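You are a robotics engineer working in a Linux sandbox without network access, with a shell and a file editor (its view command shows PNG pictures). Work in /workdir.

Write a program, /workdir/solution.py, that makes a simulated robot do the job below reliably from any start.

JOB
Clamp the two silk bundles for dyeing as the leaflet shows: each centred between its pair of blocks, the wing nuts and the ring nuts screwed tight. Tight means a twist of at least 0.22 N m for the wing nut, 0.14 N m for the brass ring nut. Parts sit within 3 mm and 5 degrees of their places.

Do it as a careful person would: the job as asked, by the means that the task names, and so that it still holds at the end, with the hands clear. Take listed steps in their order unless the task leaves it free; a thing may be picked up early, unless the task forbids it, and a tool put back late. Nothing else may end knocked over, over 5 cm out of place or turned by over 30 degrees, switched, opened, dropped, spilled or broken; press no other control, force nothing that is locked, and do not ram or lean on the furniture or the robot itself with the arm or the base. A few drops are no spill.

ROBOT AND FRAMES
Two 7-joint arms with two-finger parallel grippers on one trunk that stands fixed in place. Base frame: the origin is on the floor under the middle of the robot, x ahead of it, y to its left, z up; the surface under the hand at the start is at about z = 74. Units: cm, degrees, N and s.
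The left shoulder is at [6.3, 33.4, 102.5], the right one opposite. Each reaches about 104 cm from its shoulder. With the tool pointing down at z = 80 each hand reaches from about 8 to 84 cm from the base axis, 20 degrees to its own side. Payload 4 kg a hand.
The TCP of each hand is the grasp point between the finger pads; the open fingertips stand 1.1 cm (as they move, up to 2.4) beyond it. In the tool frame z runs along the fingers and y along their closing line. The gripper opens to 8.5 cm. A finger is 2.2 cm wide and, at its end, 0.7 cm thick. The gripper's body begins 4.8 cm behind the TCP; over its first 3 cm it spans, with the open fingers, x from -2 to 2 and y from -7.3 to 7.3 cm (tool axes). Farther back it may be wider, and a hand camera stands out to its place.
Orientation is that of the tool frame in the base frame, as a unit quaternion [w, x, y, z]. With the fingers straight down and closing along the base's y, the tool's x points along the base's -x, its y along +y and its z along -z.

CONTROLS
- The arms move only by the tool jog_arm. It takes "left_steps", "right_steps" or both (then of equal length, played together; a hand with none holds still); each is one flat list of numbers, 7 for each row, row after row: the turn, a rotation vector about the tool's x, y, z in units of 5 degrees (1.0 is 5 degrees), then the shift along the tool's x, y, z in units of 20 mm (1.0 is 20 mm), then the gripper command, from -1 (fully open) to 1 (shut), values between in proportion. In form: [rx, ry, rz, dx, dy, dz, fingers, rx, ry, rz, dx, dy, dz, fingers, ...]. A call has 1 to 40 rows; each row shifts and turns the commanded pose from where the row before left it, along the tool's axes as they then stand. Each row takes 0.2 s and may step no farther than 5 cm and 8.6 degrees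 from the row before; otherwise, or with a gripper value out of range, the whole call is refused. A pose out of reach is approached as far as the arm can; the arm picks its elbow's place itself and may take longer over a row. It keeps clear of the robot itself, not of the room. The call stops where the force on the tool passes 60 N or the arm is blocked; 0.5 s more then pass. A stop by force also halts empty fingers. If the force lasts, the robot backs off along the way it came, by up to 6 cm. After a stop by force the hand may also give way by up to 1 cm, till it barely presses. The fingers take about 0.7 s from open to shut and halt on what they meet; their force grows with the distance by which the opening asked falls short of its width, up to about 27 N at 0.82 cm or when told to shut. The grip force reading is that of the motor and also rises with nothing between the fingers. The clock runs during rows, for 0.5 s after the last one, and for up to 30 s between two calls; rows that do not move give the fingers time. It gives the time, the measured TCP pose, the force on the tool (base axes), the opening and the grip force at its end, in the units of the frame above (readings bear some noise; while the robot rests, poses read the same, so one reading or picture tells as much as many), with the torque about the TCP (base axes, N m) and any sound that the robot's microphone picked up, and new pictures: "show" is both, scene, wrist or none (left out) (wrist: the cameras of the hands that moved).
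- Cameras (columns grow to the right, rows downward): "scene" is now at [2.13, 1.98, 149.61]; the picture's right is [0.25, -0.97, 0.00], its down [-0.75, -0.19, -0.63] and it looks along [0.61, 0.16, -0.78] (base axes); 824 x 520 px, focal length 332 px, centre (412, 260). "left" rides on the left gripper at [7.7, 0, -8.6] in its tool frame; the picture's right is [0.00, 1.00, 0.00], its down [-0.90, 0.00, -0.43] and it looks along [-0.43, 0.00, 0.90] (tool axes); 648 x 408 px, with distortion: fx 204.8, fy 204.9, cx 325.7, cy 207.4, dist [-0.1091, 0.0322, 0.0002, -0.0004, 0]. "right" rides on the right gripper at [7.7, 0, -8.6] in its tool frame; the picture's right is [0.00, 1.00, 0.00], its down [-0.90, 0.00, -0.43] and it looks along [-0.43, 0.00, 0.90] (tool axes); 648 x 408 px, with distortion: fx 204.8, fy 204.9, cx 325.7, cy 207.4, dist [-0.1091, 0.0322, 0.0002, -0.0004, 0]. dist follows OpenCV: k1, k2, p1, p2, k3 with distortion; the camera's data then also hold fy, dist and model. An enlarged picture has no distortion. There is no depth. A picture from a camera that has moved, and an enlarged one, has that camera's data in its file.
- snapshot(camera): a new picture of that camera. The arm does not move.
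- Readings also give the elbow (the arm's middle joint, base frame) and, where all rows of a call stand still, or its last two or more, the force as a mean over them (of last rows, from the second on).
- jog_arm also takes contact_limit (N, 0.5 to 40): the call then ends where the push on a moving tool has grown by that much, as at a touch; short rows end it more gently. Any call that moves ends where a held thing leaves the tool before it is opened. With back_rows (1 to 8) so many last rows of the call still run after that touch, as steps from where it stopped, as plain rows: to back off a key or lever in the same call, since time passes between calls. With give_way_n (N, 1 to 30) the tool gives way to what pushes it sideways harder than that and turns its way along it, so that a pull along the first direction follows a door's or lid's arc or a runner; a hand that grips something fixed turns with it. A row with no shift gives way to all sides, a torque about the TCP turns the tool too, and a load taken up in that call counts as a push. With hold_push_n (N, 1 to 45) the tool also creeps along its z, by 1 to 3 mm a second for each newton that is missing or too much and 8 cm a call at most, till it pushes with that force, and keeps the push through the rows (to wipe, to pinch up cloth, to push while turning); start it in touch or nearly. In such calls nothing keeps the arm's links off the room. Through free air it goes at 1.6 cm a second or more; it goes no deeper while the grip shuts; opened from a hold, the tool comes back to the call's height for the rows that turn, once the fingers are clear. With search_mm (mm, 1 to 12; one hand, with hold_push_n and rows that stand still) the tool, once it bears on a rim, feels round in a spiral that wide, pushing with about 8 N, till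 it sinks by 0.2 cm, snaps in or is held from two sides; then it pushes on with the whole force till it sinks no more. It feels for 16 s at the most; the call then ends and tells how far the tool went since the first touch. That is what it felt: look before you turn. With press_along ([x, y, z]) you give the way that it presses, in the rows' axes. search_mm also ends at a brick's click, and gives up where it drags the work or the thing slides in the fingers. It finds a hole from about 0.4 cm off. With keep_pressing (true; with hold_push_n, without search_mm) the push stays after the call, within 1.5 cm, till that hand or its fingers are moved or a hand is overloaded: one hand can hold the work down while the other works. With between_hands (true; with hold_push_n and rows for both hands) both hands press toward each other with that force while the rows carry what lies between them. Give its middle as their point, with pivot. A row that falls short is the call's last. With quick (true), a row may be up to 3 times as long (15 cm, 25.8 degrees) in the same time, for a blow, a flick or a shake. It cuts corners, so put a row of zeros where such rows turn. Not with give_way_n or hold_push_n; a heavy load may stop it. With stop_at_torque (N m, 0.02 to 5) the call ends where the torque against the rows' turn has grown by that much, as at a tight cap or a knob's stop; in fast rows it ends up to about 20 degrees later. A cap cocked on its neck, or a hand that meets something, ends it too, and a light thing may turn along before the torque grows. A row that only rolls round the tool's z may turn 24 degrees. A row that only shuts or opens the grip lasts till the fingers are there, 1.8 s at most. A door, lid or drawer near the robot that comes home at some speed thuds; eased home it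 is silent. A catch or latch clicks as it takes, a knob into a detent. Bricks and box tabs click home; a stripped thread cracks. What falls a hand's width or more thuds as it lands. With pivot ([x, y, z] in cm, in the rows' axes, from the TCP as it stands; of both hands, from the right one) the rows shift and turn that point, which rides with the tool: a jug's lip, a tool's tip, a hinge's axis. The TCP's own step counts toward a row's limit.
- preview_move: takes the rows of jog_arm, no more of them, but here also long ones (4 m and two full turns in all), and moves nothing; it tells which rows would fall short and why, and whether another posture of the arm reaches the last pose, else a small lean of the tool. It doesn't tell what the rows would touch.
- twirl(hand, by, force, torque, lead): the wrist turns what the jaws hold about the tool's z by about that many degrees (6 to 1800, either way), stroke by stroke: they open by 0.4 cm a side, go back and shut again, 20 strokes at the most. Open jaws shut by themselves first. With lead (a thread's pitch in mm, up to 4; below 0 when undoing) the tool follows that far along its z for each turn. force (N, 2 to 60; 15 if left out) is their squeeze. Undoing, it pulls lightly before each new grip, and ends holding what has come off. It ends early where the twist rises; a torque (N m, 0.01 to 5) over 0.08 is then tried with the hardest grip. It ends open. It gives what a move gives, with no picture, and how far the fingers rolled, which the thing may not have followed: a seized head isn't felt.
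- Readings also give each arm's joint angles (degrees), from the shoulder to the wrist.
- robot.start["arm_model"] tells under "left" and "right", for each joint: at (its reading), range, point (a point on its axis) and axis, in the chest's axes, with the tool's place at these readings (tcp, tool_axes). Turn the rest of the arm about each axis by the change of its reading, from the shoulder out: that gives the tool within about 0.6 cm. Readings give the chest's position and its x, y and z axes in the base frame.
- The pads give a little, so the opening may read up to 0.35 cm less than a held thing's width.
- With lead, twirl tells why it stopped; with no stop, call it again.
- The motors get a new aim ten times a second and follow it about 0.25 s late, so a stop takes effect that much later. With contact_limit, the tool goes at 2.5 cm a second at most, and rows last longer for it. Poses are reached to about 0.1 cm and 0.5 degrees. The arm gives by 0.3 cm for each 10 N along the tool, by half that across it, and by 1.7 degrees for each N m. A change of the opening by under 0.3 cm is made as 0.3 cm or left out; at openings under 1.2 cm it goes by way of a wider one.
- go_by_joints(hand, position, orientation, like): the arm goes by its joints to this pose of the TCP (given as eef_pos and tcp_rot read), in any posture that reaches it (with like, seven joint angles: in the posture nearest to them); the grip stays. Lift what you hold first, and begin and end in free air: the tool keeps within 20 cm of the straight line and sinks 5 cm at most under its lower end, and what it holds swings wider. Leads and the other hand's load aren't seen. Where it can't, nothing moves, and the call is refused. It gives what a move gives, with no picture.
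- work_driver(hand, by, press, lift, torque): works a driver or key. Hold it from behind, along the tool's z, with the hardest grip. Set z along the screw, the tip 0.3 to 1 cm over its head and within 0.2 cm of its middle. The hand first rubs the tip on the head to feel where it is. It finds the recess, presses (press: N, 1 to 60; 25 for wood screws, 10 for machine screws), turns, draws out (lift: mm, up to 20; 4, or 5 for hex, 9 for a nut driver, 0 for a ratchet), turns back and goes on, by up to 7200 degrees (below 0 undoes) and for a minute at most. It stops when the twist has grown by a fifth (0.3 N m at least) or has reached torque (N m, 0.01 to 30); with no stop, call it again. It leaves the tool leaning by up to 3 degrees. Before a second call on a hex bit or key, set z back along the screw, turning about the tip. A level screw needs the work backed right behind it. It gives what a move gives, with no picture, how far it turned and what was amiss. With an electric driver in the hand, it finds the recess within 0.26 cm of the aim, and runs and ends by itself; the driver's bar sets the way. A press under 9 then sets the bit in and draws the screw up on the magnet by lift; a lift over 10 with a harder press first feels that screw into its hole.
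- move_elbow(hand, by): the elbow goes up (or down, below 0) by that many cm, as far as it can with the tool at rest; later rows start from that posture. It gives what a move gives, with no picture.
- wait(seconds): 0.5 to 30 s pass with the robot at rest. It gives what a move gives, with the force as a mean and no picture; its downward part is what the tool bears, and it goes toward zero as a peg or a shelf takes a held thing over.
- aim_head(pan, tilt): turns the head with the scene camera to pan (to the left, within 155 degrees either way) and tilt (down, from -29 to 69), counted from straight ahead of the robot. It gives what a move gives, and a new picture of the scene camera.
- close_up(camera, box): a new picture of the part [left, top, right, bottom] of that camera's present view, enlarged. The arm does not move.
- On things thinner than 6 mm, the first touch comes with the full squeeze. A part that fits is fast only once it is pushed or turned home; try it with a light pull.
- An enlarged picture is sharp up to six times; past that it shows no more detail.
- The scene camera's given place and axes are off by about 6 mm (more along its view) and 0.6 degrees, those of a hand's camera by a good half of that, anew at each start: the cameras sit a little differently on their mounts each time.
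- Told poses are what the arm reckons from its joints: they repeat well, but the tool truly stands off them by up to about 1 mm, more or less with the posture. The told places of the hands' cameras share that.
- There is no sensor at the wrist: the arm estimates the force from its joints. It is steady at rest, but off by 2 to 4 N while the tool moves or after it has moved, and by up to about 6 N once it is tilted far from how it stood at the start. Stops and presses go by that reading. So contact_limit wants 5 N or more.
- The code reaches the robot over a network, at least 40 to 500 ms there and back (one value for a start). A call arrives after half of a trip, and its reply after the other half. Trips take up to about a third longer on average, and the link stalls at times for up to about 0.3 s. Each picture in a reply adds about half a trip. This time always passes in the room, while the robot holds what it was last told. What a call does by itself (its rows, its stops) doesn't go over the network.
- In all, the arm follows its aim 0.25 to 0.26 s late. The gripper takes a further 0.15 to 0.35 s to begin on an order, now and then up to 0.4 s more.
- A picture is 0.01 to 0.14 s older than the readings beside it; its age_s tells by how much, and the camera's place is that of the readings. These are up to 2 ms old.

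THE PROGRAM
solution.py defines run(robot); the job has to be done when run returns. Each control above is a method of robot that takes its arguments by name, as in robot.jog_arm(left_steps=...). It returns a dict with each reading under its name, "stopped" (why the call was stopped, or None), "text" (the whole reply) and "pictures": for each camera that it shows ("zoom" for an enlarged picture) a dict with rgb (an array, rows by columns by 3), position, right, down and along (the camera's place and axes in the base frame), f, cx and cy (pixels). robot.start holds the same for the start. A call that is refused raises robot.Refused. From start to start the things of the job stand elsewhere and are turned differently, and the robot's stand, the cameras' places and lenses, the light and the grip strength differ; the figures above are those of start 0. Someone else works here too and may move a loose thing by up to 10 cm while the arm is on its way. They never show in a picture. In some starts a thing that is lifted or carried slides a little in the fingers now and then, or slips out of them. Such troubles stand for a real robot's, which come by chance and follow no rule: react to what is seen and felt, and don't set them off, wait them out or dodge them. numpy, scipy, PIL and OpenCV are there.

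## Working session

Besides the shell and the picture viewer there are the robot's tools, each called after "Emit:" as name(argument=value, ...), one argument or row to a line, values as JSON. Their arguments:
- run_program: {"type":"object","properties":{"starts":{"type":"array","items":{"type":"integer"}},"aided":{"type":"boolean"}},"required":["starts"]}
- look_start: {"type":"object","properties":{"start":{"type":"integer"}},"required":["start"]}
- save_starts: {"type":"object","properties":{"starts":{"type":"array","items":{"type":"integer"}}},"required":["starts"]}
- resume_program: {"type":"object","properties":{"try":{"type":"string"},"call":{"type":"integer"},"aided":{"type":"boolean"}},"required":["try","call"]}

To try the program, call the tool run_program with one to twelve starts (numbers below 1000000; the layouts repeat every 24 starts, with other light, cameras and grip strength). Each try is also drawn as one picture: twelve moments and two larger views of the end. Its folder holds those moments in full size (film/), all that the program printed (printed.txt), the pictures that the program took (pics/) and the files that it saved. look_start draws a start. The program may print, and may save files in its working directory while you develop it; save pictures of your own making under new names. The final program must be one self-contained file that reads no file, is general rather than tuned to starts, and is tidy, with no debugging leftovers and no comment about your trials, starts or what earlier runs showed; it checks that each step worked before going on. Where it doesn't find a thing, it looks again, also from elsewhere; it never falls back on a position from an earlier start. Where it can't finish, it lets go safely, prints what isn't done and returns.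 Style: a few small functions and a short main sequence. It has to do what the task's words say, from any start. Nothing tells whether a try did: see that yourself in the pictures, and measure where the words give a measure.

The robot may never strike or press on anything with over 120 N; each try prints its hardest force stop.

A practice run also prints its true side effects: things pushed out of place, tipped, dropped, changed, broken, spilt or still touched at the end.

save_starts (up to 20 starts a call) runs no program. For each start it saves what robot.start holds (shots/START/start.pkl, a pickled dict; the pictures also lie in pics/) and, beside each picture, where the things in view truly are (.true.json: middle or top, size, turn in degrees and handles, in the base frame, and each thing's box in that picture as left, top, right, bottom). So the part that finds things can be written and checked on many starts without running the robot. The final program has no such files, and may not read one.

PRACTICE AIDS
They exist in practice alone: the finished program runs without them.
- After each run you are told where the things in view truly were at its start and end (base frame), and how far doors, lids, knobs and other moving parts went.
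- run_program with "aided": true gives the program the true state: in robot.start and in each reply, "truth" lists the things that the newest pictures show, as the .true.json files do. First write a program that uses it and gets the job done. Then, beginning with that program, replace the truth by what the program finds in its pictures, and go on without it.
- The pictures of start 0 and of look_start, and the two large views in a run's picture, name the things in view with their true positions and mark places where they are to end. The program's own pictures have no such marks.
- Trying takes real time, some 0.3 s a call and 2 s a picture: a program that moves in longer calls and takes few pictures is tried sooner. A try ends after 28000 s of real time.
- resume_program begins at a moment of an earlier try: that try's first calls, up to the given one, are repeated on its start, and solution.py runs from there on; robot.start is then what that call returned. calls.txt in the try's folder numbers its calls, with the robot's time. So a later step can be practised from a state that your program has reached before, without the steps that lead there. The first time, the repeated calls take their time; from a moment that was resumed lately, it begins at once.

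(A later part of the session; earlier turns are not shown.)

```bash
cd /workdir; cat dev/p4_*.py dev/p5_*.py
```

```text
# ---------------------------------------------------------------- the arms

MOUNT = shift(7.68, 0, -8.583) @ turn(y=-25.5) @ turn(z=90)    # the hand camera in the tool's frame
REACH, WRIST = 72.8, 31.0                                      # shoulder to wrist at most; wrist to TCP
ELBOW_UP = [0, 15, 0, 100, 0, 65, 0]
PLAY = 1.4                                                     # extra opening round a part
HOUSING = np.array([((low, -side, -far), (high, side, -near)) for low, high, side, near, far in (
    (-2, 2, 4.4, 4.8, 7.8), (-1.4, 1.4, 6.8, 5.2, 9.3), (-3, 3, 3.6, 7.8, 14),    # palm, links, body
    (-3.8, 3.8, 2.2, 10.3, 14), (-5.4, -3, 2.4, 8.5, 12.2),                       # body and plug
    (3.8, 6.4, 1.3, 10.7, 14), (6.4, 9.8, 1.3, 8.4, 11.6),                        # stalk and camera
    (-4.5, 8, 4.5, 14, 17), (-4.5, 4.5, 4.5, 17, 26))])                           # wrist


class Trouble(Exception):
    """A step has not worked out as planned."""


def finger_boxes(inner, outer):
    """Boxes round both fingers, in the tool's frame, as they move between two openings."""
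    tip = fingertip(inner)
    one = np.array([((-x, inner / 2, back), (x, outer / 2 + y, front)) for x, y, back, front in
                    ((1.1, 0.7, tip - 1, tip), (1.1, 1.4, tip - 4, tip - 1), (1.9, 1.4, -5.2, tip - 4),
                     (1.4, 3.2, -5.2, tip - 4.2))])
    return np.concatenate([one, np.sort(one * [1, -1, 1], axis=1)])


@lru_cache(maxsize=None)
def gripper_skin(inner, outer, margin):
    """Points all over the gripper, grown by a margin everywhere but beyond the fingertips."""
    grow = np.array([[-1], [1]])
    fingers = np.minimum(finger_boxes(inner, outer) + grow * margin, [np.inf, np.inf, fingertip(inner)])
    skin = []
    for low, high in np.concatenate([fingers, HOUSING + grow * (margin + 0.2)]):
        axes = [np.linspace(a, b, int((b - a) / 0.65) + 2) for a, b in zip(low, high)]
        points = np.stack(np.meshgrid(*axes), -1).reshape(-1, 3)
        skin.append(points[(points == high).any(1) | (points == low)[:, :2].any(1)])
    return np.concatenate(skin)


def close_up(robot, camera, whole, points, margin):
    """An enlarged picture of some points and a margin round them; whole is the camera's full view."""
    pixels, border = whole.project(points), margin * whole.f / norm(points - whole.pose[:3, 3], axis=1).mean()
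    low, high = np.clip([pixels.min(0) - border, pixels.max(0) + border], 0, whole.size)
    half = whole.size / 2 * np.clip(((high - low) / whole.size).max(), 0.22, 1)
    middle = np.clip((low + high) / 2, half, whole.size - half)
    box = [int(edge) for edge in np.r_[middle - half, middle + half]]
    return robot.close_up(camera=camera, box=box)["pictures"]["zoom"]


class Arm:
    """One arm with its gripper and camera. Poses are in the frame in which its pictures are given."""

    def __init__(self, robot, side):
        self.robot, self.side, sign = robot, side, 1 if side == "left" else -1
        self.shoulder = np.array([6.3, 33.4 * sign, 102.5])
        self.rest = pointing_down((40, 5 + 41 * sign, 100), 0, 15)
        self.rolls = np.array([-120, 120]) - 15 * sign
        self.bias, self.correction = np.eye(4), np.eye(4)
        self.command, self.parked = -1.0, False
        self.held = None    # a Part, posed in the tool's frame
        self.note(robot.start)

    def note(self, reply):
        w, x, y, z = reply[self.side + "_tcp_rot"]
        self.position = shift(*reply[self.side + "_eef_pos"])
        self.rotation = turn(*Rotation.from_quat([x, y, z, w]).as_rotvec(degrees=True))
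        self.width, self.twist = reply[self.side + "_gripper_width"], reply[self.side + "_moment"][2]
        return reply.get("stopped")

    @property
    def pose(self):
        return self.position @ self.bias @ self.rotation

    def span(self, tool):
        """From the shoulder to the wrist."""
        return tool[:3, 3] - WRIST * tool[:3, 2] - self.shoulder

    def roll(self, tool):
        """How far the hand is turned about the upright from the middle of its range."""
        return wrap(bearing([tool[0, 0] - tool[1, 1], tool[1, 0] + tool[0, 1]]) - bearing(self.span(tool)))

    def within_reach(self, tool):
        span = self.span(tool)
        excess = max(0.0, norm(span[:2]) - np.sqrt(REACH ** 2 - span[2] ** 2))
        return shift(*-excess * unit(span[:2])) @ tool

    def line(self, start, goal, step):
        """Poses from start to goal, one per row, that keep the wrist within its range."""
        ends = []
        for tool in start, goal:
            yaw = bearing(self.span(tool)) + self.roll(tool)
            ends.append(np.r_[tool[:3, 3], rotation_of(tool @ turn(x=180) @ turn(z=-yaw)), yaw])
        change = ends[1] - ends[0]
        count = int(max(norm(change[:3]) / step, (norm(change[3:6]) + abs(change[6])) / 8.3)) + 1
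        return [shift(*at[:3]) @ turn(*at[3:6]) @ turn(z=at[6]) @ turn(x=180)
                for at in np.linspace(*ends, count + 1)[1:]]

    def jog(self, steps, **options):
        """Makes steps, each in the tool's frame; tells why it stopped early, if it did."""
        for first in range(0, len(steps), 40):
            rows = [[*rotation_of(step) / 5, *step[:3, 3] / 2, self.command] for step in steps[first:first + 40]]
            stopped = self.note(self.robot.jog_arm(**{self.side + "_steps": np.ravel(rows).tolist()}, **options))
            if self.held and self.width < 0.25:
                name, self.held = self.held.kind.name, None
                raise Trouble(f"the {name} has slipped out of the fingers")
            if stopped:
                return stopped

    def follow(self, poses, **options):
        self.parked = False
        return self.jog([inv(before) @ after for before, after in zip([self.pose] + poses, poses)], **options)

    def move(self, *goals, step=3.0):
        legs = zip((self.pose,) + goals, goals)
        stopped = self.follow([pose for start, goal in legs for pose in self.line(start, goal, step)])
        if stopped:
            self.jog([np.eye(4)] * 5)
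            raise Trouble(f"the {self.side} arm was stopped: {stopped}")

    def settle(self, goal):
        """Moves to a pose as closely as the joints allow."""
        for gain in 1.0, 0.8, 0.7, 0.7, 0.5:
            self.move(shift(*(1 - gain) * (self.pose - goal)[:3, 3]) @ goal, step=1.5)
            if norm((self.pose - goal)[:3, 3] * [1, 1, 0.5]) < 0.045:
                return
        if gap(self.pose, goal) > 0.25:
            raise Trouble(f"the {self.side} hand does not get to its place")

    def feel_to(self, goal, step):
        """Moves gently to a pose; False if something is in the way."""
        for _ in range(3):
            before = self.pose
            if not self.follow(self.line(before, goal, step), contact_limit=12) or gap(self.pose, goal) < 0.3:
                return True
            if gap(self.pose, before) < 0.3:
                break
        return False

    def open(self, width):
        self.command, self.held = max(-1.0, 1 - width / 4.25), None
        self.jog([np.eye(4)])

    def shut(self):
        self.command = 1.0
        self.jog([np.eye(4)])

    def go_by_joints(self, tool):
        x, y, z, w = Rotation.from_matrix(tool[:3, :3]).as_quat().tolist()
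        self.note(self.robot.go_by_joints(hand=self.side, position=tool[:3, 3].tolist(),
                                          orientation=[w, x, y, z], like=ELBOW_UP))

    def look(self, points, margin):
        """A close view of some points; it also aligns the arm's readings with its pictures."""
        whole = View(self.robot.start["pictures"][self.side])
        whole.pose = self.pose @ MOUNT @ self.correction
        picture = close_up(self.robot, self.side, whole, points, margin)
        self.bias = inv(self.position) @ camera_pose(picture) @ inv(MOUNT) @ inv(self.rotation)
        view = View(picture, self.correction)
        view.cover = [self.cover()]
        return view

    def calibrate(self):
        """Finds how the camera truly sits from where it sees the finger pads; tells whether it saw them."""
        self.open(6.0)
        pads = finger_pads(self.width)
        view = self.look(apply(self.pose, pads.corners), 1.3)
        view.cover = []
        fit = Fit([view], pads, self.pose, [0.9, 0.9, 1.2, 0.5, 0.5, 0.6], view.pose)
        if fit.support > 0.4:
            self.correction = self.correction @ inv(view.pose) @ self.pose @ inv(fit.pose) @ view.pose
        return fit.support > 0.4

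    def cover(self):
        """Triangles of the fingers and the palm, which hide things from the hand's camera."""
        boxes = np.concatenate([finger_boxes(self.width, self.width), HOUSING[:2]])
        lofts = [slab(*(high - low)) + [*(low + high)[:2] / 2, low[2]] for low, high in boxes]
        return apply(self.pose, Shape(*lofts).triangles)


# ---------------------------------------------------------------- what is where on the bench

class Relief:
    """A height map of the bench, for testing whether something stays clear of all that stands on it."""
    CELL, HALF = 0.15, 400

    def __init__(self, mat, parts):
        self.origin = inv(mat)
        y, x = (np.mgrid[-self.HALF:self.HALF, -self.HALF:self.HALF] * self.CELL)
        self.heights = np.where((np.abs(x) < MAT[0]) & (np.abs(y) < MAT[1]), 0, -MAT_THICKNESS)
        leaflet = np.where(np.abs(y) < 21, np.minimum(4 * (x - MAT[0] - 2.5), 30), -MAT_THICKNESS)
        triangles = apply(self.origin, np.concatenate([part.triangles for part in parts]))
        for triangle in triangles[np.argsort(triangles[..., 2].max(1))]:
            cv2.fillConvexPoly(self.heights, self.cells(triangle), triangle[:, 2].max())
        self.heights = np.maximum(self.heights, leaflet)

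    def cells(self, points):
        return np.clip(points[:, :2] / self.CELL + self.HALF + 0.5, 0, 2 * self.HALF - 1).astype(np.int32)

    def clears(self, pose, points):
        points = apply(self.origin @ pose, points)
        columns, rows = self.cells(points).T
        return (points[:, 2] > self.heights[rows, columns] - 0.15).all()


class Bench:
    """Both arms, and the mat, the base and the parts as they were last seen."""

    def __init__(self, robot):
        self.robot, self.arms = robot, [Arm(robot, "left"), Arm(robot, "right")]
        self.head_correction = np.eye(4)
        self.mat = self.base = None
        self.loose, self.rails = [], []
        self.fitted = []    # Parts posed in the base's frame, in the leaflet's order

    @property
    def stack(self):
        return [Part(part.kind, self.base.pose @ part.pose) for part in self.fitted]

    def relief(self, without=None, extra=()):
        loose = [part for part in self.loose if part is not without]
        return Relief(self.mat, [self.base, *self.stack, *self.rails, *loose, *extra])

    def over_rods(self, arm, tool, clearance=2.0):
        """The tool pose raised till the hand and what it holds pass over the rods."""
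        points = [gripper_skin(1.0, 8.5, 0.0)] + ([arm.held.corners] if arm.held else [])
        rise = self.mat[2, 3] + ROD_TOP + clearance - apply(tool, np.concatenate(points))[:, 2].min()
        return arm.within_reach(shift(z=max(rise, 0.0)) @ tool)

    def park(self, arm):
        if not arm.parked:
            arm.move(self.over_rods(arm, arm.pose), arm.rest)
            arm.go_by_joints(arm.rest)
            arm.parked = True

    def other(self, arm):
        return self.arms[arm is self.arms[0]]

    def travel(self, arm, tool):
        """Takes one hand up, across and down to a pose, with the other hand out of the way."""
        self.park(self.other(arm))
        arm.move(self.over_rods(arm, arm.pose), self.over_rods(arm, tool))
        arm.move(tool, step=1.1)

    def measure(self, arm, part, spread, views=()):
        """The part's pose as a hand camera sees it, near the pose it is thought to have; else None.

        spread is as for a Fit, in level axes with x toward the camera's side of the hand.
        """
        views = views or [arm.look(part.corners, spread[0] + 0.8)]
        near = [p.triangles for p in [self.base] + self.stack + self.loose if 1e-6 < gap(p.pose, part.pose) < 20]
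        spread = np.array(spread) * [1, 1, 1, 1, 1, part.kind.period > 0]
        fit = Fit(views, part.kind.shape, part.pose, spread, shift(*part.pose[:3, 3]) @ turn(z=heading(arm.pose)), near)
        return fit.pose if fit.support > 0.55 * part.kind.clarity else None

    def base_view(self, arm, slack):
        view = arm.look(self.base.corners, 1 + slack)
        view.cover += [apply(arm.pose, arm.held.triangles)] if arm.held else []
        return view

    def measure_base(self, arm, slack, views=()):
        """Brings the base's pose up to date from where the hand is; slack is how far it may be off."""
        pose = self.measure(arm, Part(BASE, levelled(self.base.pose)), [slack, slack, slack / 2, 0.6, 0.6, 4 * slack],
                            [self.base_view(arm, slack), *views])
        if pose is None:
            raise Trouble("the base is not where it was")
        self.base.pose = pose

    def head_view(self, whole, middle, radius):
        corners = middle + radius * np.array([(-1, -1, 0), (1, -1, 0), (1, 1, 0), (-1, 1, 0)])
        return View(close_up(self.robot, "scene", whole, corners, 0), self.head_correction)

    def aim_head(self, pan):
        for arm in self.arms:
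            self.park(arm)
        return View(self.robot.aim_head(pan=pan, tilt=50)["pictures"]["scene"], self.head_correction)

    def find_base(self):
        """Finds the mat and the base with the head, measures the base with a hand and aligns the head to it."""
        level = 74 + MAT_THICKNESS if self.mat is None else self.mat[2, 3]
        for pan in 5, 30, -20:
            whole = self.aim_head(pan)
            mat = find_mat(whole, np.array([60, 0, level]))
            view = mat is not None and self.head_view(whole, mat[:3, 3], 24)
            found = view and sightings(view, BASE, mat[:3, 3], 16)
            if found:
                break
        else:
            raise Trouble("the mat with the base is not in sight")
        self.mat, self.base = mat, max(found, key=lambda sighting: sighting[0])[1]
        seen = self.base.pose
        tool = pointing_down(seen[:3, 3] + [-8, 0, ROD_TOP + 6], 0, 25)
        arm = min(self.arms, key=lambda arm: norm(arm.span(tool)))
        self.travel(arm, tool)
        for slack in 3.5, 0.6:
            self.measure_base(arm, slack)
        fix = self.base.pose @ inv(seen)
        self.head_correction = self.head_correction @ inv(view.pose) @ fix @ view.pose
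        whole.pose = fix @ whole.pose
        mat = find_mat(whole, self.base.pose[:3, 3])
        self.mat = self.mat if mat is None else mat

    def outlooks(self):
        """Lists of views, each with the middle and radius of what it covers: the head's, the hands', the far ones."""
        def from_head(spots):
            whole = self.aim_head(5)
            return [(self.head_view(whole, middle, 24), middle, 23) for middle in apply(self.mat, spots)]

        yield from_head([(0, 19, 0), (0, -19, 0)])
        for middle in apply(self.mat, [(x, y, 0) for y in (0, -22, 22) for x in (9, -9)]):
            tool = pointing_down(middle + [-5, 0, ROD_TOP + 8], 0, 22)
            arm = min(self.arms, key=lambda arm: norm(arm.span(tool)))
            self.travel(arm, arm.within_reach(tool))
            yield [(arm.look(middle[None], 15), middle, 13)]
        yield from_head([(-30, 22, 0), (-30, -22, 0), (0, 55, 0), (0, -55, 0)] - np.array([0, 0, MAT_THICKNESS]))

    def search(self, wanted):
        """Looks for the loose parts till one of the wanted kind is among them."""
        needed = [kind for kind, _ in LEAFLET[len(self.fitted):]]
        for outlook in self.outlooks():
            found = [(0.7, part) for part in self.loose]
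            for (view, middle, radius), kind in itertools.product(outlook, dict.fromkeys(needed)):
                found += sightings(view, kind, middle + [0, 0, RAIL * (kind is WASHER)], radius)
            self.loose = []
            for _, part in sorted(found, key=lambda sighting: -sighting[0]):
                taken = any(gap(p.pose, part.pose) < 0.6 * min(p.kind.shape.radius + part.kind.shape.radius, 6)
                            for p in self.loose + self.stack)
                if not taken and sum(p.kind is part.kind for p in self.loose) < needed.count(part.kind):
                    self.loose.append(Part(part.kind, part.pose if tilt(part.pose) > 3 else levelled(part.pose)))
            self.rails = self.rails or [Part(WASHER_RAIL, shift(*(p.pose - self.mat)[:2, 3]) @ self.mat)
                                        for p in self.loose if p.kind is WASHER]
            if any(part.kind is wanted for part in self.loose):
                return
        raise Trouble(f"no {wanted.name} is to be seen")
```

```bash
cd /workdir; cat dev/p6_*.py dev/p7_*.py
```

```text
# ---------------------------------------------------------------- choosing hand and grip

@dataclass
class Move:
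    arm: Arm
    part: Part
    grip: Grip
    grasp: np.ndarray    # the tool in the part's frame
    goal: np.ndarray     # where the part is to go
    final: bool          # whether that is its place in the clamp


def cheapest(options):
    """The option of least cost among (cost, option) pairs."""
    return min(options, key=lambda pair: pair[0], default=(np.inf, None))


def strain(arm, tool, relief, width, rise=3.0, play=PLAY):
    """The cost of a tool pose and of rising from it; infinite where it is out of reach or touches something."""
    span, roll = norm(arm.span(shift(z=rise) @ tool)), arm.roll(tool)
    if not 30 < span < REACH or not arm.rolls[0] < roll < arm.rolls[1]:
        return np.inf
    cost = np.inf
    for margin, crowding in (0.1, 7), (0.35, 3), (0.7, 1), (1.3, 0):
        if not relief.clears(tool, gripper_skin(width, min(width + play, 8.5), margin)):
            break
        cost = crowding
    return cost + max(0.0, span - 70) + (roll / 90) ** 2


def grasps(grip, leans):
    """Tool poses in a part's frame, with their costs. A leaning hand holds it by the pads' lower corners."""
    for offset, lean in itertools.product(grip.offsets, leans):
        side = np.clip(lean / 30, -0.5, 0.5)
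        height = grip.tips + (1.1 - abs(side)) * abs(np.sin(np.radians(lean)))
        tool = pointing_down((offset, 0, height), grip.yaw, lean) @ shift(side, 0, -fingertip(grip.width))
        yield abs(offset) * 0.7 + abs(lean) / 8, tool


def plan_move(bench, part, goal, final, relief):
    """The best way to carry a part to a goal, with its cost. Nuts go on upright and in their proper grip."""
    kind, moves = part.kind, []
    strict = final and kind in NUTS
    rise = bench.mat[2, 3] + ROD_TOP + 0.7 - goal[2, 3] if final else 3.0
    for arm, (rank, grip) in itertools.product(bench.arms, enumerate(kind.grips[:1] if strict else kind.grips)):
        above = goal if final else shift(z=max(0.0, 0.1 - grip.tips)) @ goal
        for cost, grasp in grasps(grip, (0,) if strict else grip.leans):
            taking, spin = cheapest((strain(arm, part.pose @ spin @ grasp, relief, grip.width), spin)
                                    for spin in kind.spins)
            if cost + 5 * rank + taking < cheapest(moves)[0]:
                laying, end = cheapest((strain(arm, above @ end @ grasp, relief, grip.width, rise), end)
                                       for end in kind.spins)
                move = Move(arm, part, grip, spin @ grasp, above @ end @ inv(spin), final)
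                moves.append((cost + 5 * rank + taking + laying, move))
    return cheapest(moves)


def free_spots(bench, kind, relief):
    """Poses on the mat where a part would lie clear of all else, those handiest for both arms first."""
    size = np.abs(kind.shape.corners[:, :2]).max(0)
    footprint = np.array([(x, y, 0) for x in np.linspace(-1, 1, 25) * (size[0] + 1.2)
                          for y in np.linspace(-1, 1, 11) * (size[1] + 1.2)])
    spots = [bench.mat @ shift(x, y) for x in np.arange(-12.5, 10, 2.5) for y in np.arange(-30, 31, 3)]
    for spot_pose in sorted(spots, key=lambda pose: max(norm(pose[:3, 3] - arm.shoulder) for arm in bench.arms)):
        for yaw in (90, 0, 45, 135)[:4 if kind.period == 180 else 1]:
            pose = spot_pose @ turn(z=yaw)
            on_mat = (np.abs(apply(inv(bench.mat) @ pose, kind.shape.corners)[:, :2]) < MAT - 0.5).all()
            if on_mat and relief.clears(pose, footprint):
                yield pose


def plan_relay(bench, part, goal, relief):
    """The best move to a free spot from which the part can be carried on to its goal, with the cost of both."""
    moves = []
    for pose in itertools.islice(free_spots(bench, part.kind, relief), 30):
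        onward = plan_move(bench, Part(part.kind, pose), goal, True, relief)[0]
        if onward < cheapest(moves)[0]:
            cost, move = plan_move(bench, part, pose, False, relief)
            moves.append((cost + onward + 4, move))
    return cheapest(moves)


def plan(bench, parts, goal):
    """The next move that brings one of the parts toward the goal."""
    reliefs = [(part, bench.relief(part)) for part in parts]
    moves = [plan_move(bench, part, goal, True, relief) for part, relief in reliefs]
    if cheapest(moves)[0] > 9:
        moves += [plan_relay(bench, part, goal, relief) for part, relief in reliefs]
    cost, move = cheapest(moves)
    if cost == np.inf:
        raise Trouble(f"neither hand can get at the {parts[0].kind.name}")
    return move


# ---------------------------------------------------------------- taking and laying parts

HOVER = shift(z=4.5)


def take(bench, move):
    """Grips a part and lifts it. Returns False, without touching it, if a close look calls for a new plan."""
    arm, part = move.arm, move.part
    arm.open(move.grip.width + PLAY)
    bench.travel(arm, arm.within_reach(HOVER @ part.pose @ move.grasp))
    expected, seen = part.pose, bench.measure(arm, part, [1.5, 1.5, 0.8, 4, 4, 15])
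    if seen is None:
        bench.loose.remove(part)
        raise Trouble(f"the {part.kind.name} is not where it was")
    part.pose = seen if tilt(seen) > 3 else levelled(seen)
    if gap(part.pose, expected) > 0.6 or norm(rotation_of(inv(expected) @ part.pose)) > 6:
        return False
    tool = part.pose @ move.grasp
    arm.settle(shift(z=part.kind.shape.height - move.grip.tips + 0.5) @ tool)
    if not arm.feel_to(tool, 0.3):
        raise Trouble(f"the fingers meet something beside the {part.kind.name}")
    arm.settle(tool)
    arm.shut()
    if abs(arm.width - move.grip.width) > 0.45:
        raise Trouble(f"the fingers have not closed on the {part.kind.name}")
    bench.loose.remove(part)
    arm.held = Part(part.kind, inv(move.grasp))
    arm.move(arm.within_reach(HOVER @ tool), step=1.0)
    return True


def measure_held(bench, arm, view):
    """Brings the pose of the held part up to date; a slide is believed only if it fits clearly better."""
    part, tool = arm.held, arm.pose
    pads = shift(*apply(tool, [0, 0, fingertip(arm.width) - 0.5])) @ turn(z=heading(tool))
    guess = tool @ np.diag([1, SQUASH if part.kind.shape is BUNDLE else 1, 1, 1]) @ part.pose
    spreads = [0.4, 0.15, 0.25 * (part.kind in HARDWARE), 0, 0, 2], [0.8, 0.15, 0.8, 2, 10, 2], [2.5, 0.3, 2, 5, 45, 5]
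    fits = [Fit([view], part.kind.shape, guess, spread, pads, [bench.base.triangles]) for spread in spreads]
    fit = fits[np.argmax([fit.support / doubt for fit, doubt in zip(fits, (1, 1.2, 1.3))])]
    if fit.support < 0.5 * part.kind.clarity:
        raise Trouble(f"the {part.kind.name} cannot be made out between the fingers")
    part.pose = inv(tool) @ fit.pose @ inv(guess) @ tool @ part.pose
    view.cover.append(apply(tool, part.triangles))


def release(arm):
    arm.open(arm.width + PLAY)
    arm.move(arm.within_reach(shift(z=2.5) @ arm.pose), step=1.0)


def set_down(bench, arm, goal):
    """Puts the held part on a free spot of the mat."""
    part = arm.held
    bench.travel(arm, arm.within_reach(HOVER @ goal @ inv(part.pose)))
    with contextlib.suppress(Trouble):
        measure_held(bench, arm, arm.look(apply(arm.pose, part.corners), 1.5))
    arm.feel_to(shift(z=0.8) @ goal @ inv(part.pose), 0.5)
    arm.feel_to(shift(z=-0.1) @ goal @ inv(part.pose), 0.15)
    bench.loose.append(Part(part.kind, shift(z=bench.mat[2, 3] - goal[2, 3]) @ goal))
    release(arm)


def aim(bench, move, place, slack, views=()):
    """Measures the grip and the base anew; the tool pose that puts the held part at its place on the base."""
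    arm, part, small = move.arm, move.arm.held, move.part.kind in HARDWARE
    rod_tip = apply(bench.base.pose, [[place[0, 3], 0, ROD_TOP]])
    view = arm.look(np.r_[apply(arm.pose, part.corners), rod_tip[:int(small)]], 1.2)
    measure_held(bench, arm, view)
    bench.measure_base(arm, slack, [view] if small else views)
    tool = bench.base.pose @ place @ inv(part.pose)
    skin = gripper_skin(move.grip.width, move.grip.width, -0.1)
    if not bench.relief().clears(shift(z=0.1) @ tool, skin) or part.kind in NUTS and tilt(tool) < 175:
        raise Trouble(f"the {part.kind.name} has slid too far in the fingers")
    return tool


def bring(bench, move):
    """Carries the held part down to its place in the clamp, checking base and grip by eye on the way."""
    arm, kind, place = move.arm, move.part.kind, inv(bench.base.pose) @ move.goal
    tool, views = move.goal @ move.grasp, []
    if kind is BAR:
        bench.travel(arm, bench.over_rods(arm, tool @ shift(y=-6), 2.5))
        views.append(bench.base_view(arm, 1.0))
    aside = shift(-1.5 * (kind in HARDWARE), 6 * (kind is BAR))
    bench.travel(arm, bench.over_rods(arm, tool @ aside, 2.5))
    tool = aim(bench, move, place, 1.0, views)
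    if kind is BAR or kind in HARDWARE:
        arm.move(bench.over_rods(arm, tool))
        rise = ROD_TOP + 0.5 - place[2, 3]
    else:
        arm.move(bench.over_rods(arm, tool, 1.0))
        if not arm.feel_to(shift(z=2) @ tool, 0.5):
            raise Trouble("the hand meets something over the stack")
        tool, rise = aim(bench, move, place, 0.4), 0.6
    up = bench.base.pose[:3, 2]
    arm.settle(shift(*rise * up) @ tool)
    if not (arm.feel_to(shift(*max(0.0, rise - 1.5) * up) @ tool, 0.15) and arm.feel_to(tool, 0.4)):
        raise Trouble(f"the {kind.name} does not go down to its place")
    return place


def look_down(bench, arm):
    """Brings the hand's camera straight over the stack."""
    tool = bench.over_rods(arm, arm.pose, 1.0)
    arm.move(tool, arm.within_reach(shift(*(bench.base.pose - tool @ MOUNT)[:2, 3]) @ tool), step=2.0)


def nudge(bench, move, seen, goal):
    """Grips a part on the stack once more and shifts it to its goal."""
    arm = move.arm
    bench.travel(arm, shift(z=2.5) @ seen @ move.grasp)
    arm.settle(seen @ move.grasp)
    arm.shut()
    arm.move(shift(z=0.4) @ arm.pose)
    arm.settle(shift(z=0.4) @ goal @ move.grasp)
    arm.move(shift(z=0.05) @ goal @ move.grasp, step=0.2)


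def lay(bench, move):
    """Lays the held part in the clamp, checks by eye where it sits and shifts it if it is off."""
    arm, kind = move.arm, move.part.kind
    place, on_rod = shift(z=-kind.let_go) @ bring(bench, move), kind in (BAR, WASHER)
    part = Part(kind, bench.base.pose @ place)
    bench.loose.append(part)
    for tolerance in 0.12, 0.15, 0.2, 0.2:
        release(arm)
        if not on_rod:
            look_down(bench, arm)
        bench.measure_base(arm, 0.4)
        part.pose = goal = bench.base.pose @ place
        seen = bench.measure(arm, part, [0.8, 0.8, 0.15, 0, 0, 8])
        if seen is None:
            raise Trouble(f"the {kind.name} is not to be seen at its place")
        error = inv(goal) @ seen
        if norm(error[:3, 3] * [1, 1, 0.3]) < tolerance + 0.2 * on_rod and abs(heading(error)) < 2.5:
            bench.loose.remove(part)
            bench.fitted.append(Part(kind, place))
            return
        if on_rod:
            break
        nudge(bench, move, shift(z=-error[2, 3]) @ seen, goal)
    raise Trouble(f"the {kind.name} lies off its place")


def set_aside(bench, arm):
    """Puts down whatever the hand holds, wherever there is room."""
    part, relief = arm.held, bench.relief()
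    spots = [pose @ spin for pose in itertools.islice(free_spots(bench, part.kind, relief), 40)
             for spin in part.kind.spins]
    tools = [shift(z=0.4) @ pose @ inv(part.pose) for pose in spots]
    costs = [strain(arm, tool, relief, round(arm.width, 1)) for tool in tools]
    set_down(bench, arm, spots[np.argmin(costs)])
```

```bash
cd /workdir; cat dev/p8_*.py dev/p9_*.py
```

```text
# ---------------------------------------------------------------- screwing the nuts

TIGHT = 0.38    # N m, well over what either nut needs, as the reading is rough


def screw(arm, nut, angle, **options):
    """Turns the hand clockwise about the nut in its fingers, sinking with the thread."""
    axis = shift(*apply(arm.pose, (inv(arm.pose) @ nut)[:3, 3] * [1, 0, 1]))
    start = inv(axis) @ arm.pose
    return arm.follow([axis @ shift(z=-PITCH * a / 360) @ turn(z=-a) @ start
                       for a in np.linspace(0, angle, int(angle / 8) + 3)[1:]], **options)


def stroke_left(arm):
    return arm.roll(arm.pose) - arm.rolls[0] - 25


def start_nut(bench, move):
    """Sets the held nut on its rod and gives it its first turn, with a light push."""
    arm, kind = move.arm, move.part.kind
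    place = bring(bench, move)
    axis, arm.held = bench.base.pose @ place, None
    bench.fitted.append(Part(kind, place))
    before = arm.pose
    screw(arm, axis, max(stroke_left(arm), 0.0), hold_push_n=6)
    bench.fitted[-1].pose = place @ turn(z=heading(arm.pose) - heading(before))


def nut_grasp(bench, arm, nut):
    """The tool pose on a nut from which the longest stroke can be made."""
    grasp = next(grasps(nut.kind.grips[0], (0,)))[1]
    tools = [bench.base.pose @ nut.pose @ spin @ grasp for spin in nut.kind.spins]
    return min(tools, key=lambda tool: (arm.rolls[1] + 10 - arm.roll(tool)) % 360)


def regrip(bench, arm, index):
    """Opens, turns back, measures the nut on its rod and grips it again. Returns how far it stands over its seat."""
    nut = bench.fitted[index]
    arm.open(5.4)
    arm.move(shift(z=0.3) @ nut_grasp(bench, arm, nut), step=1.0)
    view = arm.look(bench.stack[index].corners, 1.5)
    bench.measure_base(arm, 0.5, [view])
    seen = bench.measure(arm, bench.stack[index], [0.002, 0.15, 0.3, 0, 0, 35], [view])
    if seen is None:
        raise Trouble(f"the {nut.kind.name} is not to be seen on its rod")
    seen = inv(bench.base.pose) @ seen
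    nut.pose = shift(nut.pose[0, 3], 0, seen[2, 3]) @ turn(z=heading(seen))
    arm.settle(nut_grasp(bench, arm, nut))
    arm.shut()
    if abs(arm.width - nut.kind.grips[0].width) > 0.3:
        raise Trouble(f"the fingers have not closed on the {nut.kind.name}")
    return nut.pose[2, 3] - LEAFLET[index][1][2, 3]


def turn_nut(bench, arm, index, angle, **options):
    before, nut = arm.pose, bench.fitted[index]
    screw(arm, bench.base.pose @ nut.pose, angle, **options)
    nut.pose = nut.pose @ turn(z=heading(arm.pose) - heading(before))


def go_to_nut(bench, index):
    """Brings the nearer hand over a nut, unless it is there already."""
    nut = bench.fitted[index]
    there = [arm for arm in bench.arms if gap(arm.pose, nut_grasp(bench, arm, nut)) < 1]
    if there:
        return there[0]
    arm = min(bench.arms, key=lambda arm: norm(arm.span(nut_grasp(bench, arm, nut))))
    arm.open(5.4)
    bench.travel(arm, arm.within_reach(shift(z=3.5) @ nut_grasp(bench, arm, nut)))
    bench.measure_base(arm, 1.0)
    return arm


def run_down(bench, index, leave):
    """Screws a nut down, half a turn at a time, till it is this near its seat."""
    arm, kind = go_to_nut(bench, index), LEAFLET[index][0]
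    for _ in range(25):
        height = regrip(bench, arm, index)
        if height < leave:
            return arm
        push = {"hold_push_n": 6} if height > kind.let_go - 0.08 else {}
        turn_nut(bench, arm, index, stroke_left(arm), **push)
    raise Trouble(f"the {kind.name} does not run down its thread")


def steadying_pose(bench, arm, nut):
    """Where on the base shut fingers can bear on the plate's margin, clear of the hand that turns the nut."""
    relief, options = bench.relief(), []
    own_side = np.sign(apply(inv(bench.base.pose), arm.shoulder)[0])
    spots = [(6 * own_side, 4.1, 0), (0, 4.35, 5), (-6 * own_side, 4.1, 12)]
    for (x, y, cost), side, roll, lean in itertools.product(spots, (-1, 1), range(-40, 41, 10), (48, 55, 62)):
        point = apply(bench.base.pose, [x, y * side, PLATE])
        tool = pointing_down(point, bearing(point - arm.shoulder) + roll, lean) @ shift(1.1, 0, -fingertip(0))
        skin = apply(inv(nut.pose) @ tool, gripper_skin(0.0, 0.0, 0.0))
        room = (norm(skin[:, :2], axis=1) - np.interp(skin[:, 2], [0, 4, 8, 10], [4, 7.3, 7.3, 10])).min()
        cost += strain(arm, tool @ shift(z=-1.2), relief, 0.0, 0.0, 0.0) / 2 + (roll / 20) ** 2
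        cost += 2 * max(0.0, 4 - room) + max(0.0, 40 - norm(arm.span(tool))) / 3
        options.append((cost if room > 1 else np.inf, inv(bench.base.pose) @ tool))
    cost, tool = cheapest(options)
    if cost == np.inf:
        raise Trouble("there is no room to steady the base")
    return tool


@contextlib.contextmanager
def steadied(bench, arm, nut):
    """Holds the base down with one hand, so that it does not turn with the nut."""
    on_base = steadying_pose(bench, arm, nut)
    tool = bench.base.pose @ on_base
    back = -unit(tool[:2, 2])
    far, near = pointing_down(tool[:3, 3] + [*12 * back, 12], bearing(-back), 20), shift(*2 * back, 3) @ tool
    arm.shut()
    try:
        arm.move(far, near, step=1.5)
        bench.measure_base(arm, 1.0)
        tool = bench.base.pose @ on_base
        arm.move(shift(z=1) @ tool, step=1.0)
        arm.feel_to(shift(z=-0.2) @ tool, 0.15)
        arm.jog([np.eye(4)] * 4, hold_push_n=16, keep_pressing=True,
                press_along=([*0.3 * back, -1] @ tool[:3, :3]).tolist())
        if gap(arm.pose, tool) > 0.8:
            raise Trouble("the steadying hand does not bear on the plate")
        yield
    finally:
        arm.move(shift(z=1.5) @ arm.pose, near, far, step=1.5)
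        bench.park(arm)


def twist_home(bench, arm, index):
    """One stroke in small steps; tells whether the nut has stood firm against the full twist.

    A seated nut also pries the fingers apart, which limits the twist and bears out the reading.
    """
    signs = 0
    while signs or stroke_left(arm) > 0:
        turn_nut(bench, arm, index, 4 if signs else 10)
        new = int(arm.twist > TIGHT) + int(arm.width > LEAFLET[index][0].grips[0].width + 0.25)
        signs = signs + new if new else 0
        if signs >= 2:
            return True
    return False


def tighten(bench, index):
    arm = go_to_nut(bench, index)
    arm.open(5.4)
    with steadied(bench, bench.other(arm), bench.stack[index]):
        for _ in range(12):
            height = regrip(bench, arm, index)
            tight = twist_home(bench, arm, index)
            if tight:
                break
        arm.open(5.4)
    arm.move(bench.over_rods(arm, shift(z=3) @ arm.pose), step=1.5)
    if not tight or height > 0.3:
        raise Trouble(f"the {LEAFLET[index][0].name} has not come tight on its seat")


# ---------------------------------------------------------------- the job

def get_ready(bench):
    """Brings the arms to rest with their elbows up, calibrates the hand cameras and finds everything."""
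    for arm in bench.arms:
        arm.go_by_joints(arm.rest)
        arm.parked = True
    for arm in bench.arms:
        if not arm.calibrate():
            arm.move(shift(y=-0.5 * arm.rest[1, 3]) @ arm.rest)
            if not arm.calibrate():
                raise Trouble(f"the {arm.side} camera does not see its fingers")
    bench.find_base()
    bench.search(RED)


def clear_the_way(bench):
    """Moves to a free spot any washer or nut that the finished stack would shut in."""
    tower = [Part(kind, bench.base.pose @ place) for kind, place in LEAFLET if kind not in HARDWARE]
    for part in [part for part in bench.loose if part.kind in HARDWARE]:
        for _ in range(4):
            later = bench.relief(part, tower)
            spots = list(itertools.islice(free_spots(bench, part.kind, later), 30))
            if plan_move(bench, part, part.pose, False, later)[0] < np.inf:
                break
            goal = min(spots, key=lambda pose: plan_move(bench, Part(part.kind, pose), pose, False, later)[0])
            cost, move = plan_move(bench, part, goal, False, bench.relief(part))
            if cost < np.inf and take(bench, move):
                set_down(bench, move.arm, move.goal)
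                break


def assemble(bench, count):
    """Puts the leaflet's parts on the base, in order, till there are so many."""
    for _ in range(8 * count):
        if len(bench.fitted) >= count:
            return
        kind, place = LEAFLET[len(bench.fitted)]
        if not any(part.kind is kind for part in bench.loose):
            bench.search(kind)
        goal = bench.base.pose @ shift(z=kind.let_go) @ place
        parts = [part for part in bench.loose if part.kind is kind]
        move = plan(bench, [part for part in parts if gap(part.pose, goal) < 3] or parts, goal)
        if not take(bench, move):
            continue
        if not move.final:
            set_down(bench, move.arm, move.goal)
        elif kind in NUTS:
            start_nut(bench, move)
        else:
            lay(bench, move)
    raise Trouble("the stack does not grow")


def first_wing_nut(bench):
    """It is only run down to the washer: tightened alone it would tip the top bar."""
    assemble(bench, 11)
    arm = run_down(bench, 10, 0.04)
    arm.open(5.4)
    arm.move(bench.over_rods(arm, arm.pose), step=1.5)


def fit_nut(bench, index):
    assemble(bench, index + 1)
    run_down(bench, index, 0.23)
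    tighten(bench, index)


def recover(bench):
    """After a trouble: empties the hands, lifts them clear and looks where the base is now."""
    for arm in bench.arms:
        if arm.held:
            set_aside(bench, arm)
        elif not arm.parked and bench.mat is not None:
            arm.open(max(arm.width, 3.0) + 0.5)
            arm.move(bench.over_rods(arm, shift(z=3) @ arm.pose), step=1.5)


TROUBLES = 25    # so many setbacks are put right before the job is given up
STEPS = [("finding the parts", get_ready), ("freeing shut-in parts", clear_the_way),
         ("stacking blocks, bundles, bars and washers", assemble, 10),
         ("putting on the first wing nut", first_wing_nut), ("fitting the second wing nut", fit_nut, 11),
         ("tightening the first wing nut", tighten, 10),
         ("fitting the first ring nut", fit_nut, 12), ("fitting the second ring nut", fit_nut, 13)]


def run(robot):
    bench, steps, troubles = Bench(robot), list(STEPS), 0
    while steps and troubles < TROUBLES:
        _, action, *arguments = steps[0]
        try:
            action(bench, *arguments)
            steps.pop(0)
        except (Trouble, robot.Refused) as trouble:
            print("Trouble:", trouble)
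            troubles += 1
            with contextlib.suppress(Trouble, robot.Refused):
                recover(bench)
    for arm in bench.arms:
        with contextlib.suppress(Trouble, robot.Refused):
            bench.park(arm)
    print("Not done: " + "; ".join(step[0] for step in steps) if steps else "The clamp is built and tight.")
```

Emit:
resume_program(
  try="runs/016_start31",
  call=548,
)

```text
start 31: the program ran to its end; ended at 1802 s after 585 calls; force stops 0; side effects: none; picture: runs/019_start31/film.png
truly, at the start (base frame, cm): clamp base middle [65.9, 12.9, 82.7], turned 89.0 degrees; red round block middle [77.5, -1.0, 75.4], turned 90.0 degrees; red round block middle [68.4, -9.8, 75.4], turned 64.0 degrees; cream silk bundle middle [57.5, 34.0, 75.8], turned 93.0 degrees; clamp bar middle [77.5, 39.0, 75.5], turned 90.0 degrees; yellow square block middle [77.5, -11.0, 75.4], turned 90.0 degrees; yellow square block middle [68.0, -1.0, 75.4], turned 90.0 degrees; pink silk bundle middle [58.3, 45.9, 75.8], turned -4.0 degrees; clamp bar middle [67.4, 42.7, 75.5], turned -97.0 degrees; steel washer middle [77.5, 20.5, 75.8], turned 90.0 degrees; steel washer middle [77.5, 12.5, 75.8], turned 90.0 degrees; wing nut middle [61.0, -0.5, 75.8], turned 90.0 degrees; brass ring nut middle [61.0, -10.5, 77.0], turned 90.0 degrees; wing nut middle [56.4, 1.0, 75.8], turned -141.0 degrees; brass ring nut middle [55.5, -10.5, 77.0], turned 90.0 degrees; blue work board middle [67.0, 16.5, 74.8], turned -90.0 degrees
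truly, at the end (base frame, cm): clamp base middle [65.6, 12.6, 82.7], turned 88.0 degrees; red round block middle [65.5, 12.6, 80.0], turned 58.0 degrees; cream silk bundle middle [65.6, 12.6, 78.6], turned 88.0 degrees; clamp bar middle [65.5, 12.6, 86.0], turned -91.0 degrees; yellow square block middle [65.5, 12.4, 82.2], turned 89.0 degrees; yellow square block middle [65.5, 12.5, 85.0], turned 88.0 degrees; pink silk bundle middle [65.6, 12.7, 83.6], turned -91.0 degrees; clamp bar middle [65.6, 12.6, 81.1], turned 88.0 degrees; steel washer middle [65.3, 5.1, 86.9], turned 14.0 degrees; steel washer middle [65.7, 20.1, 86.7], turned -1.0 degrees; wing nut middle [65.8, 20.1, 87.8], turned 90.0 degrees; brass ring nut middle [65.8, 20.1, 91.7], turned 88.0 degrees; wing nut middle [65.3, 5.1, 88.0], turned -147.0 degrees; brass ring nut middle [65.3, 5.1, 91.7], turned 89.0 degrees; blue tie-dyed t-shirt middle [67.2, -40.4, 77.2], its own corners (two of the hem, then the upper outer ends) [[75.1, -39.9, 74.1], [67.9, -40.9, 74.1], [62.2, -30.6, 74.1], [72.7, -48.1, 74.1]], the middle of its top edge [58.8, -38.2, 74.5], 20% lying open
[1802s] The clamp is built and tight.
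[1802s] END real 1727
```

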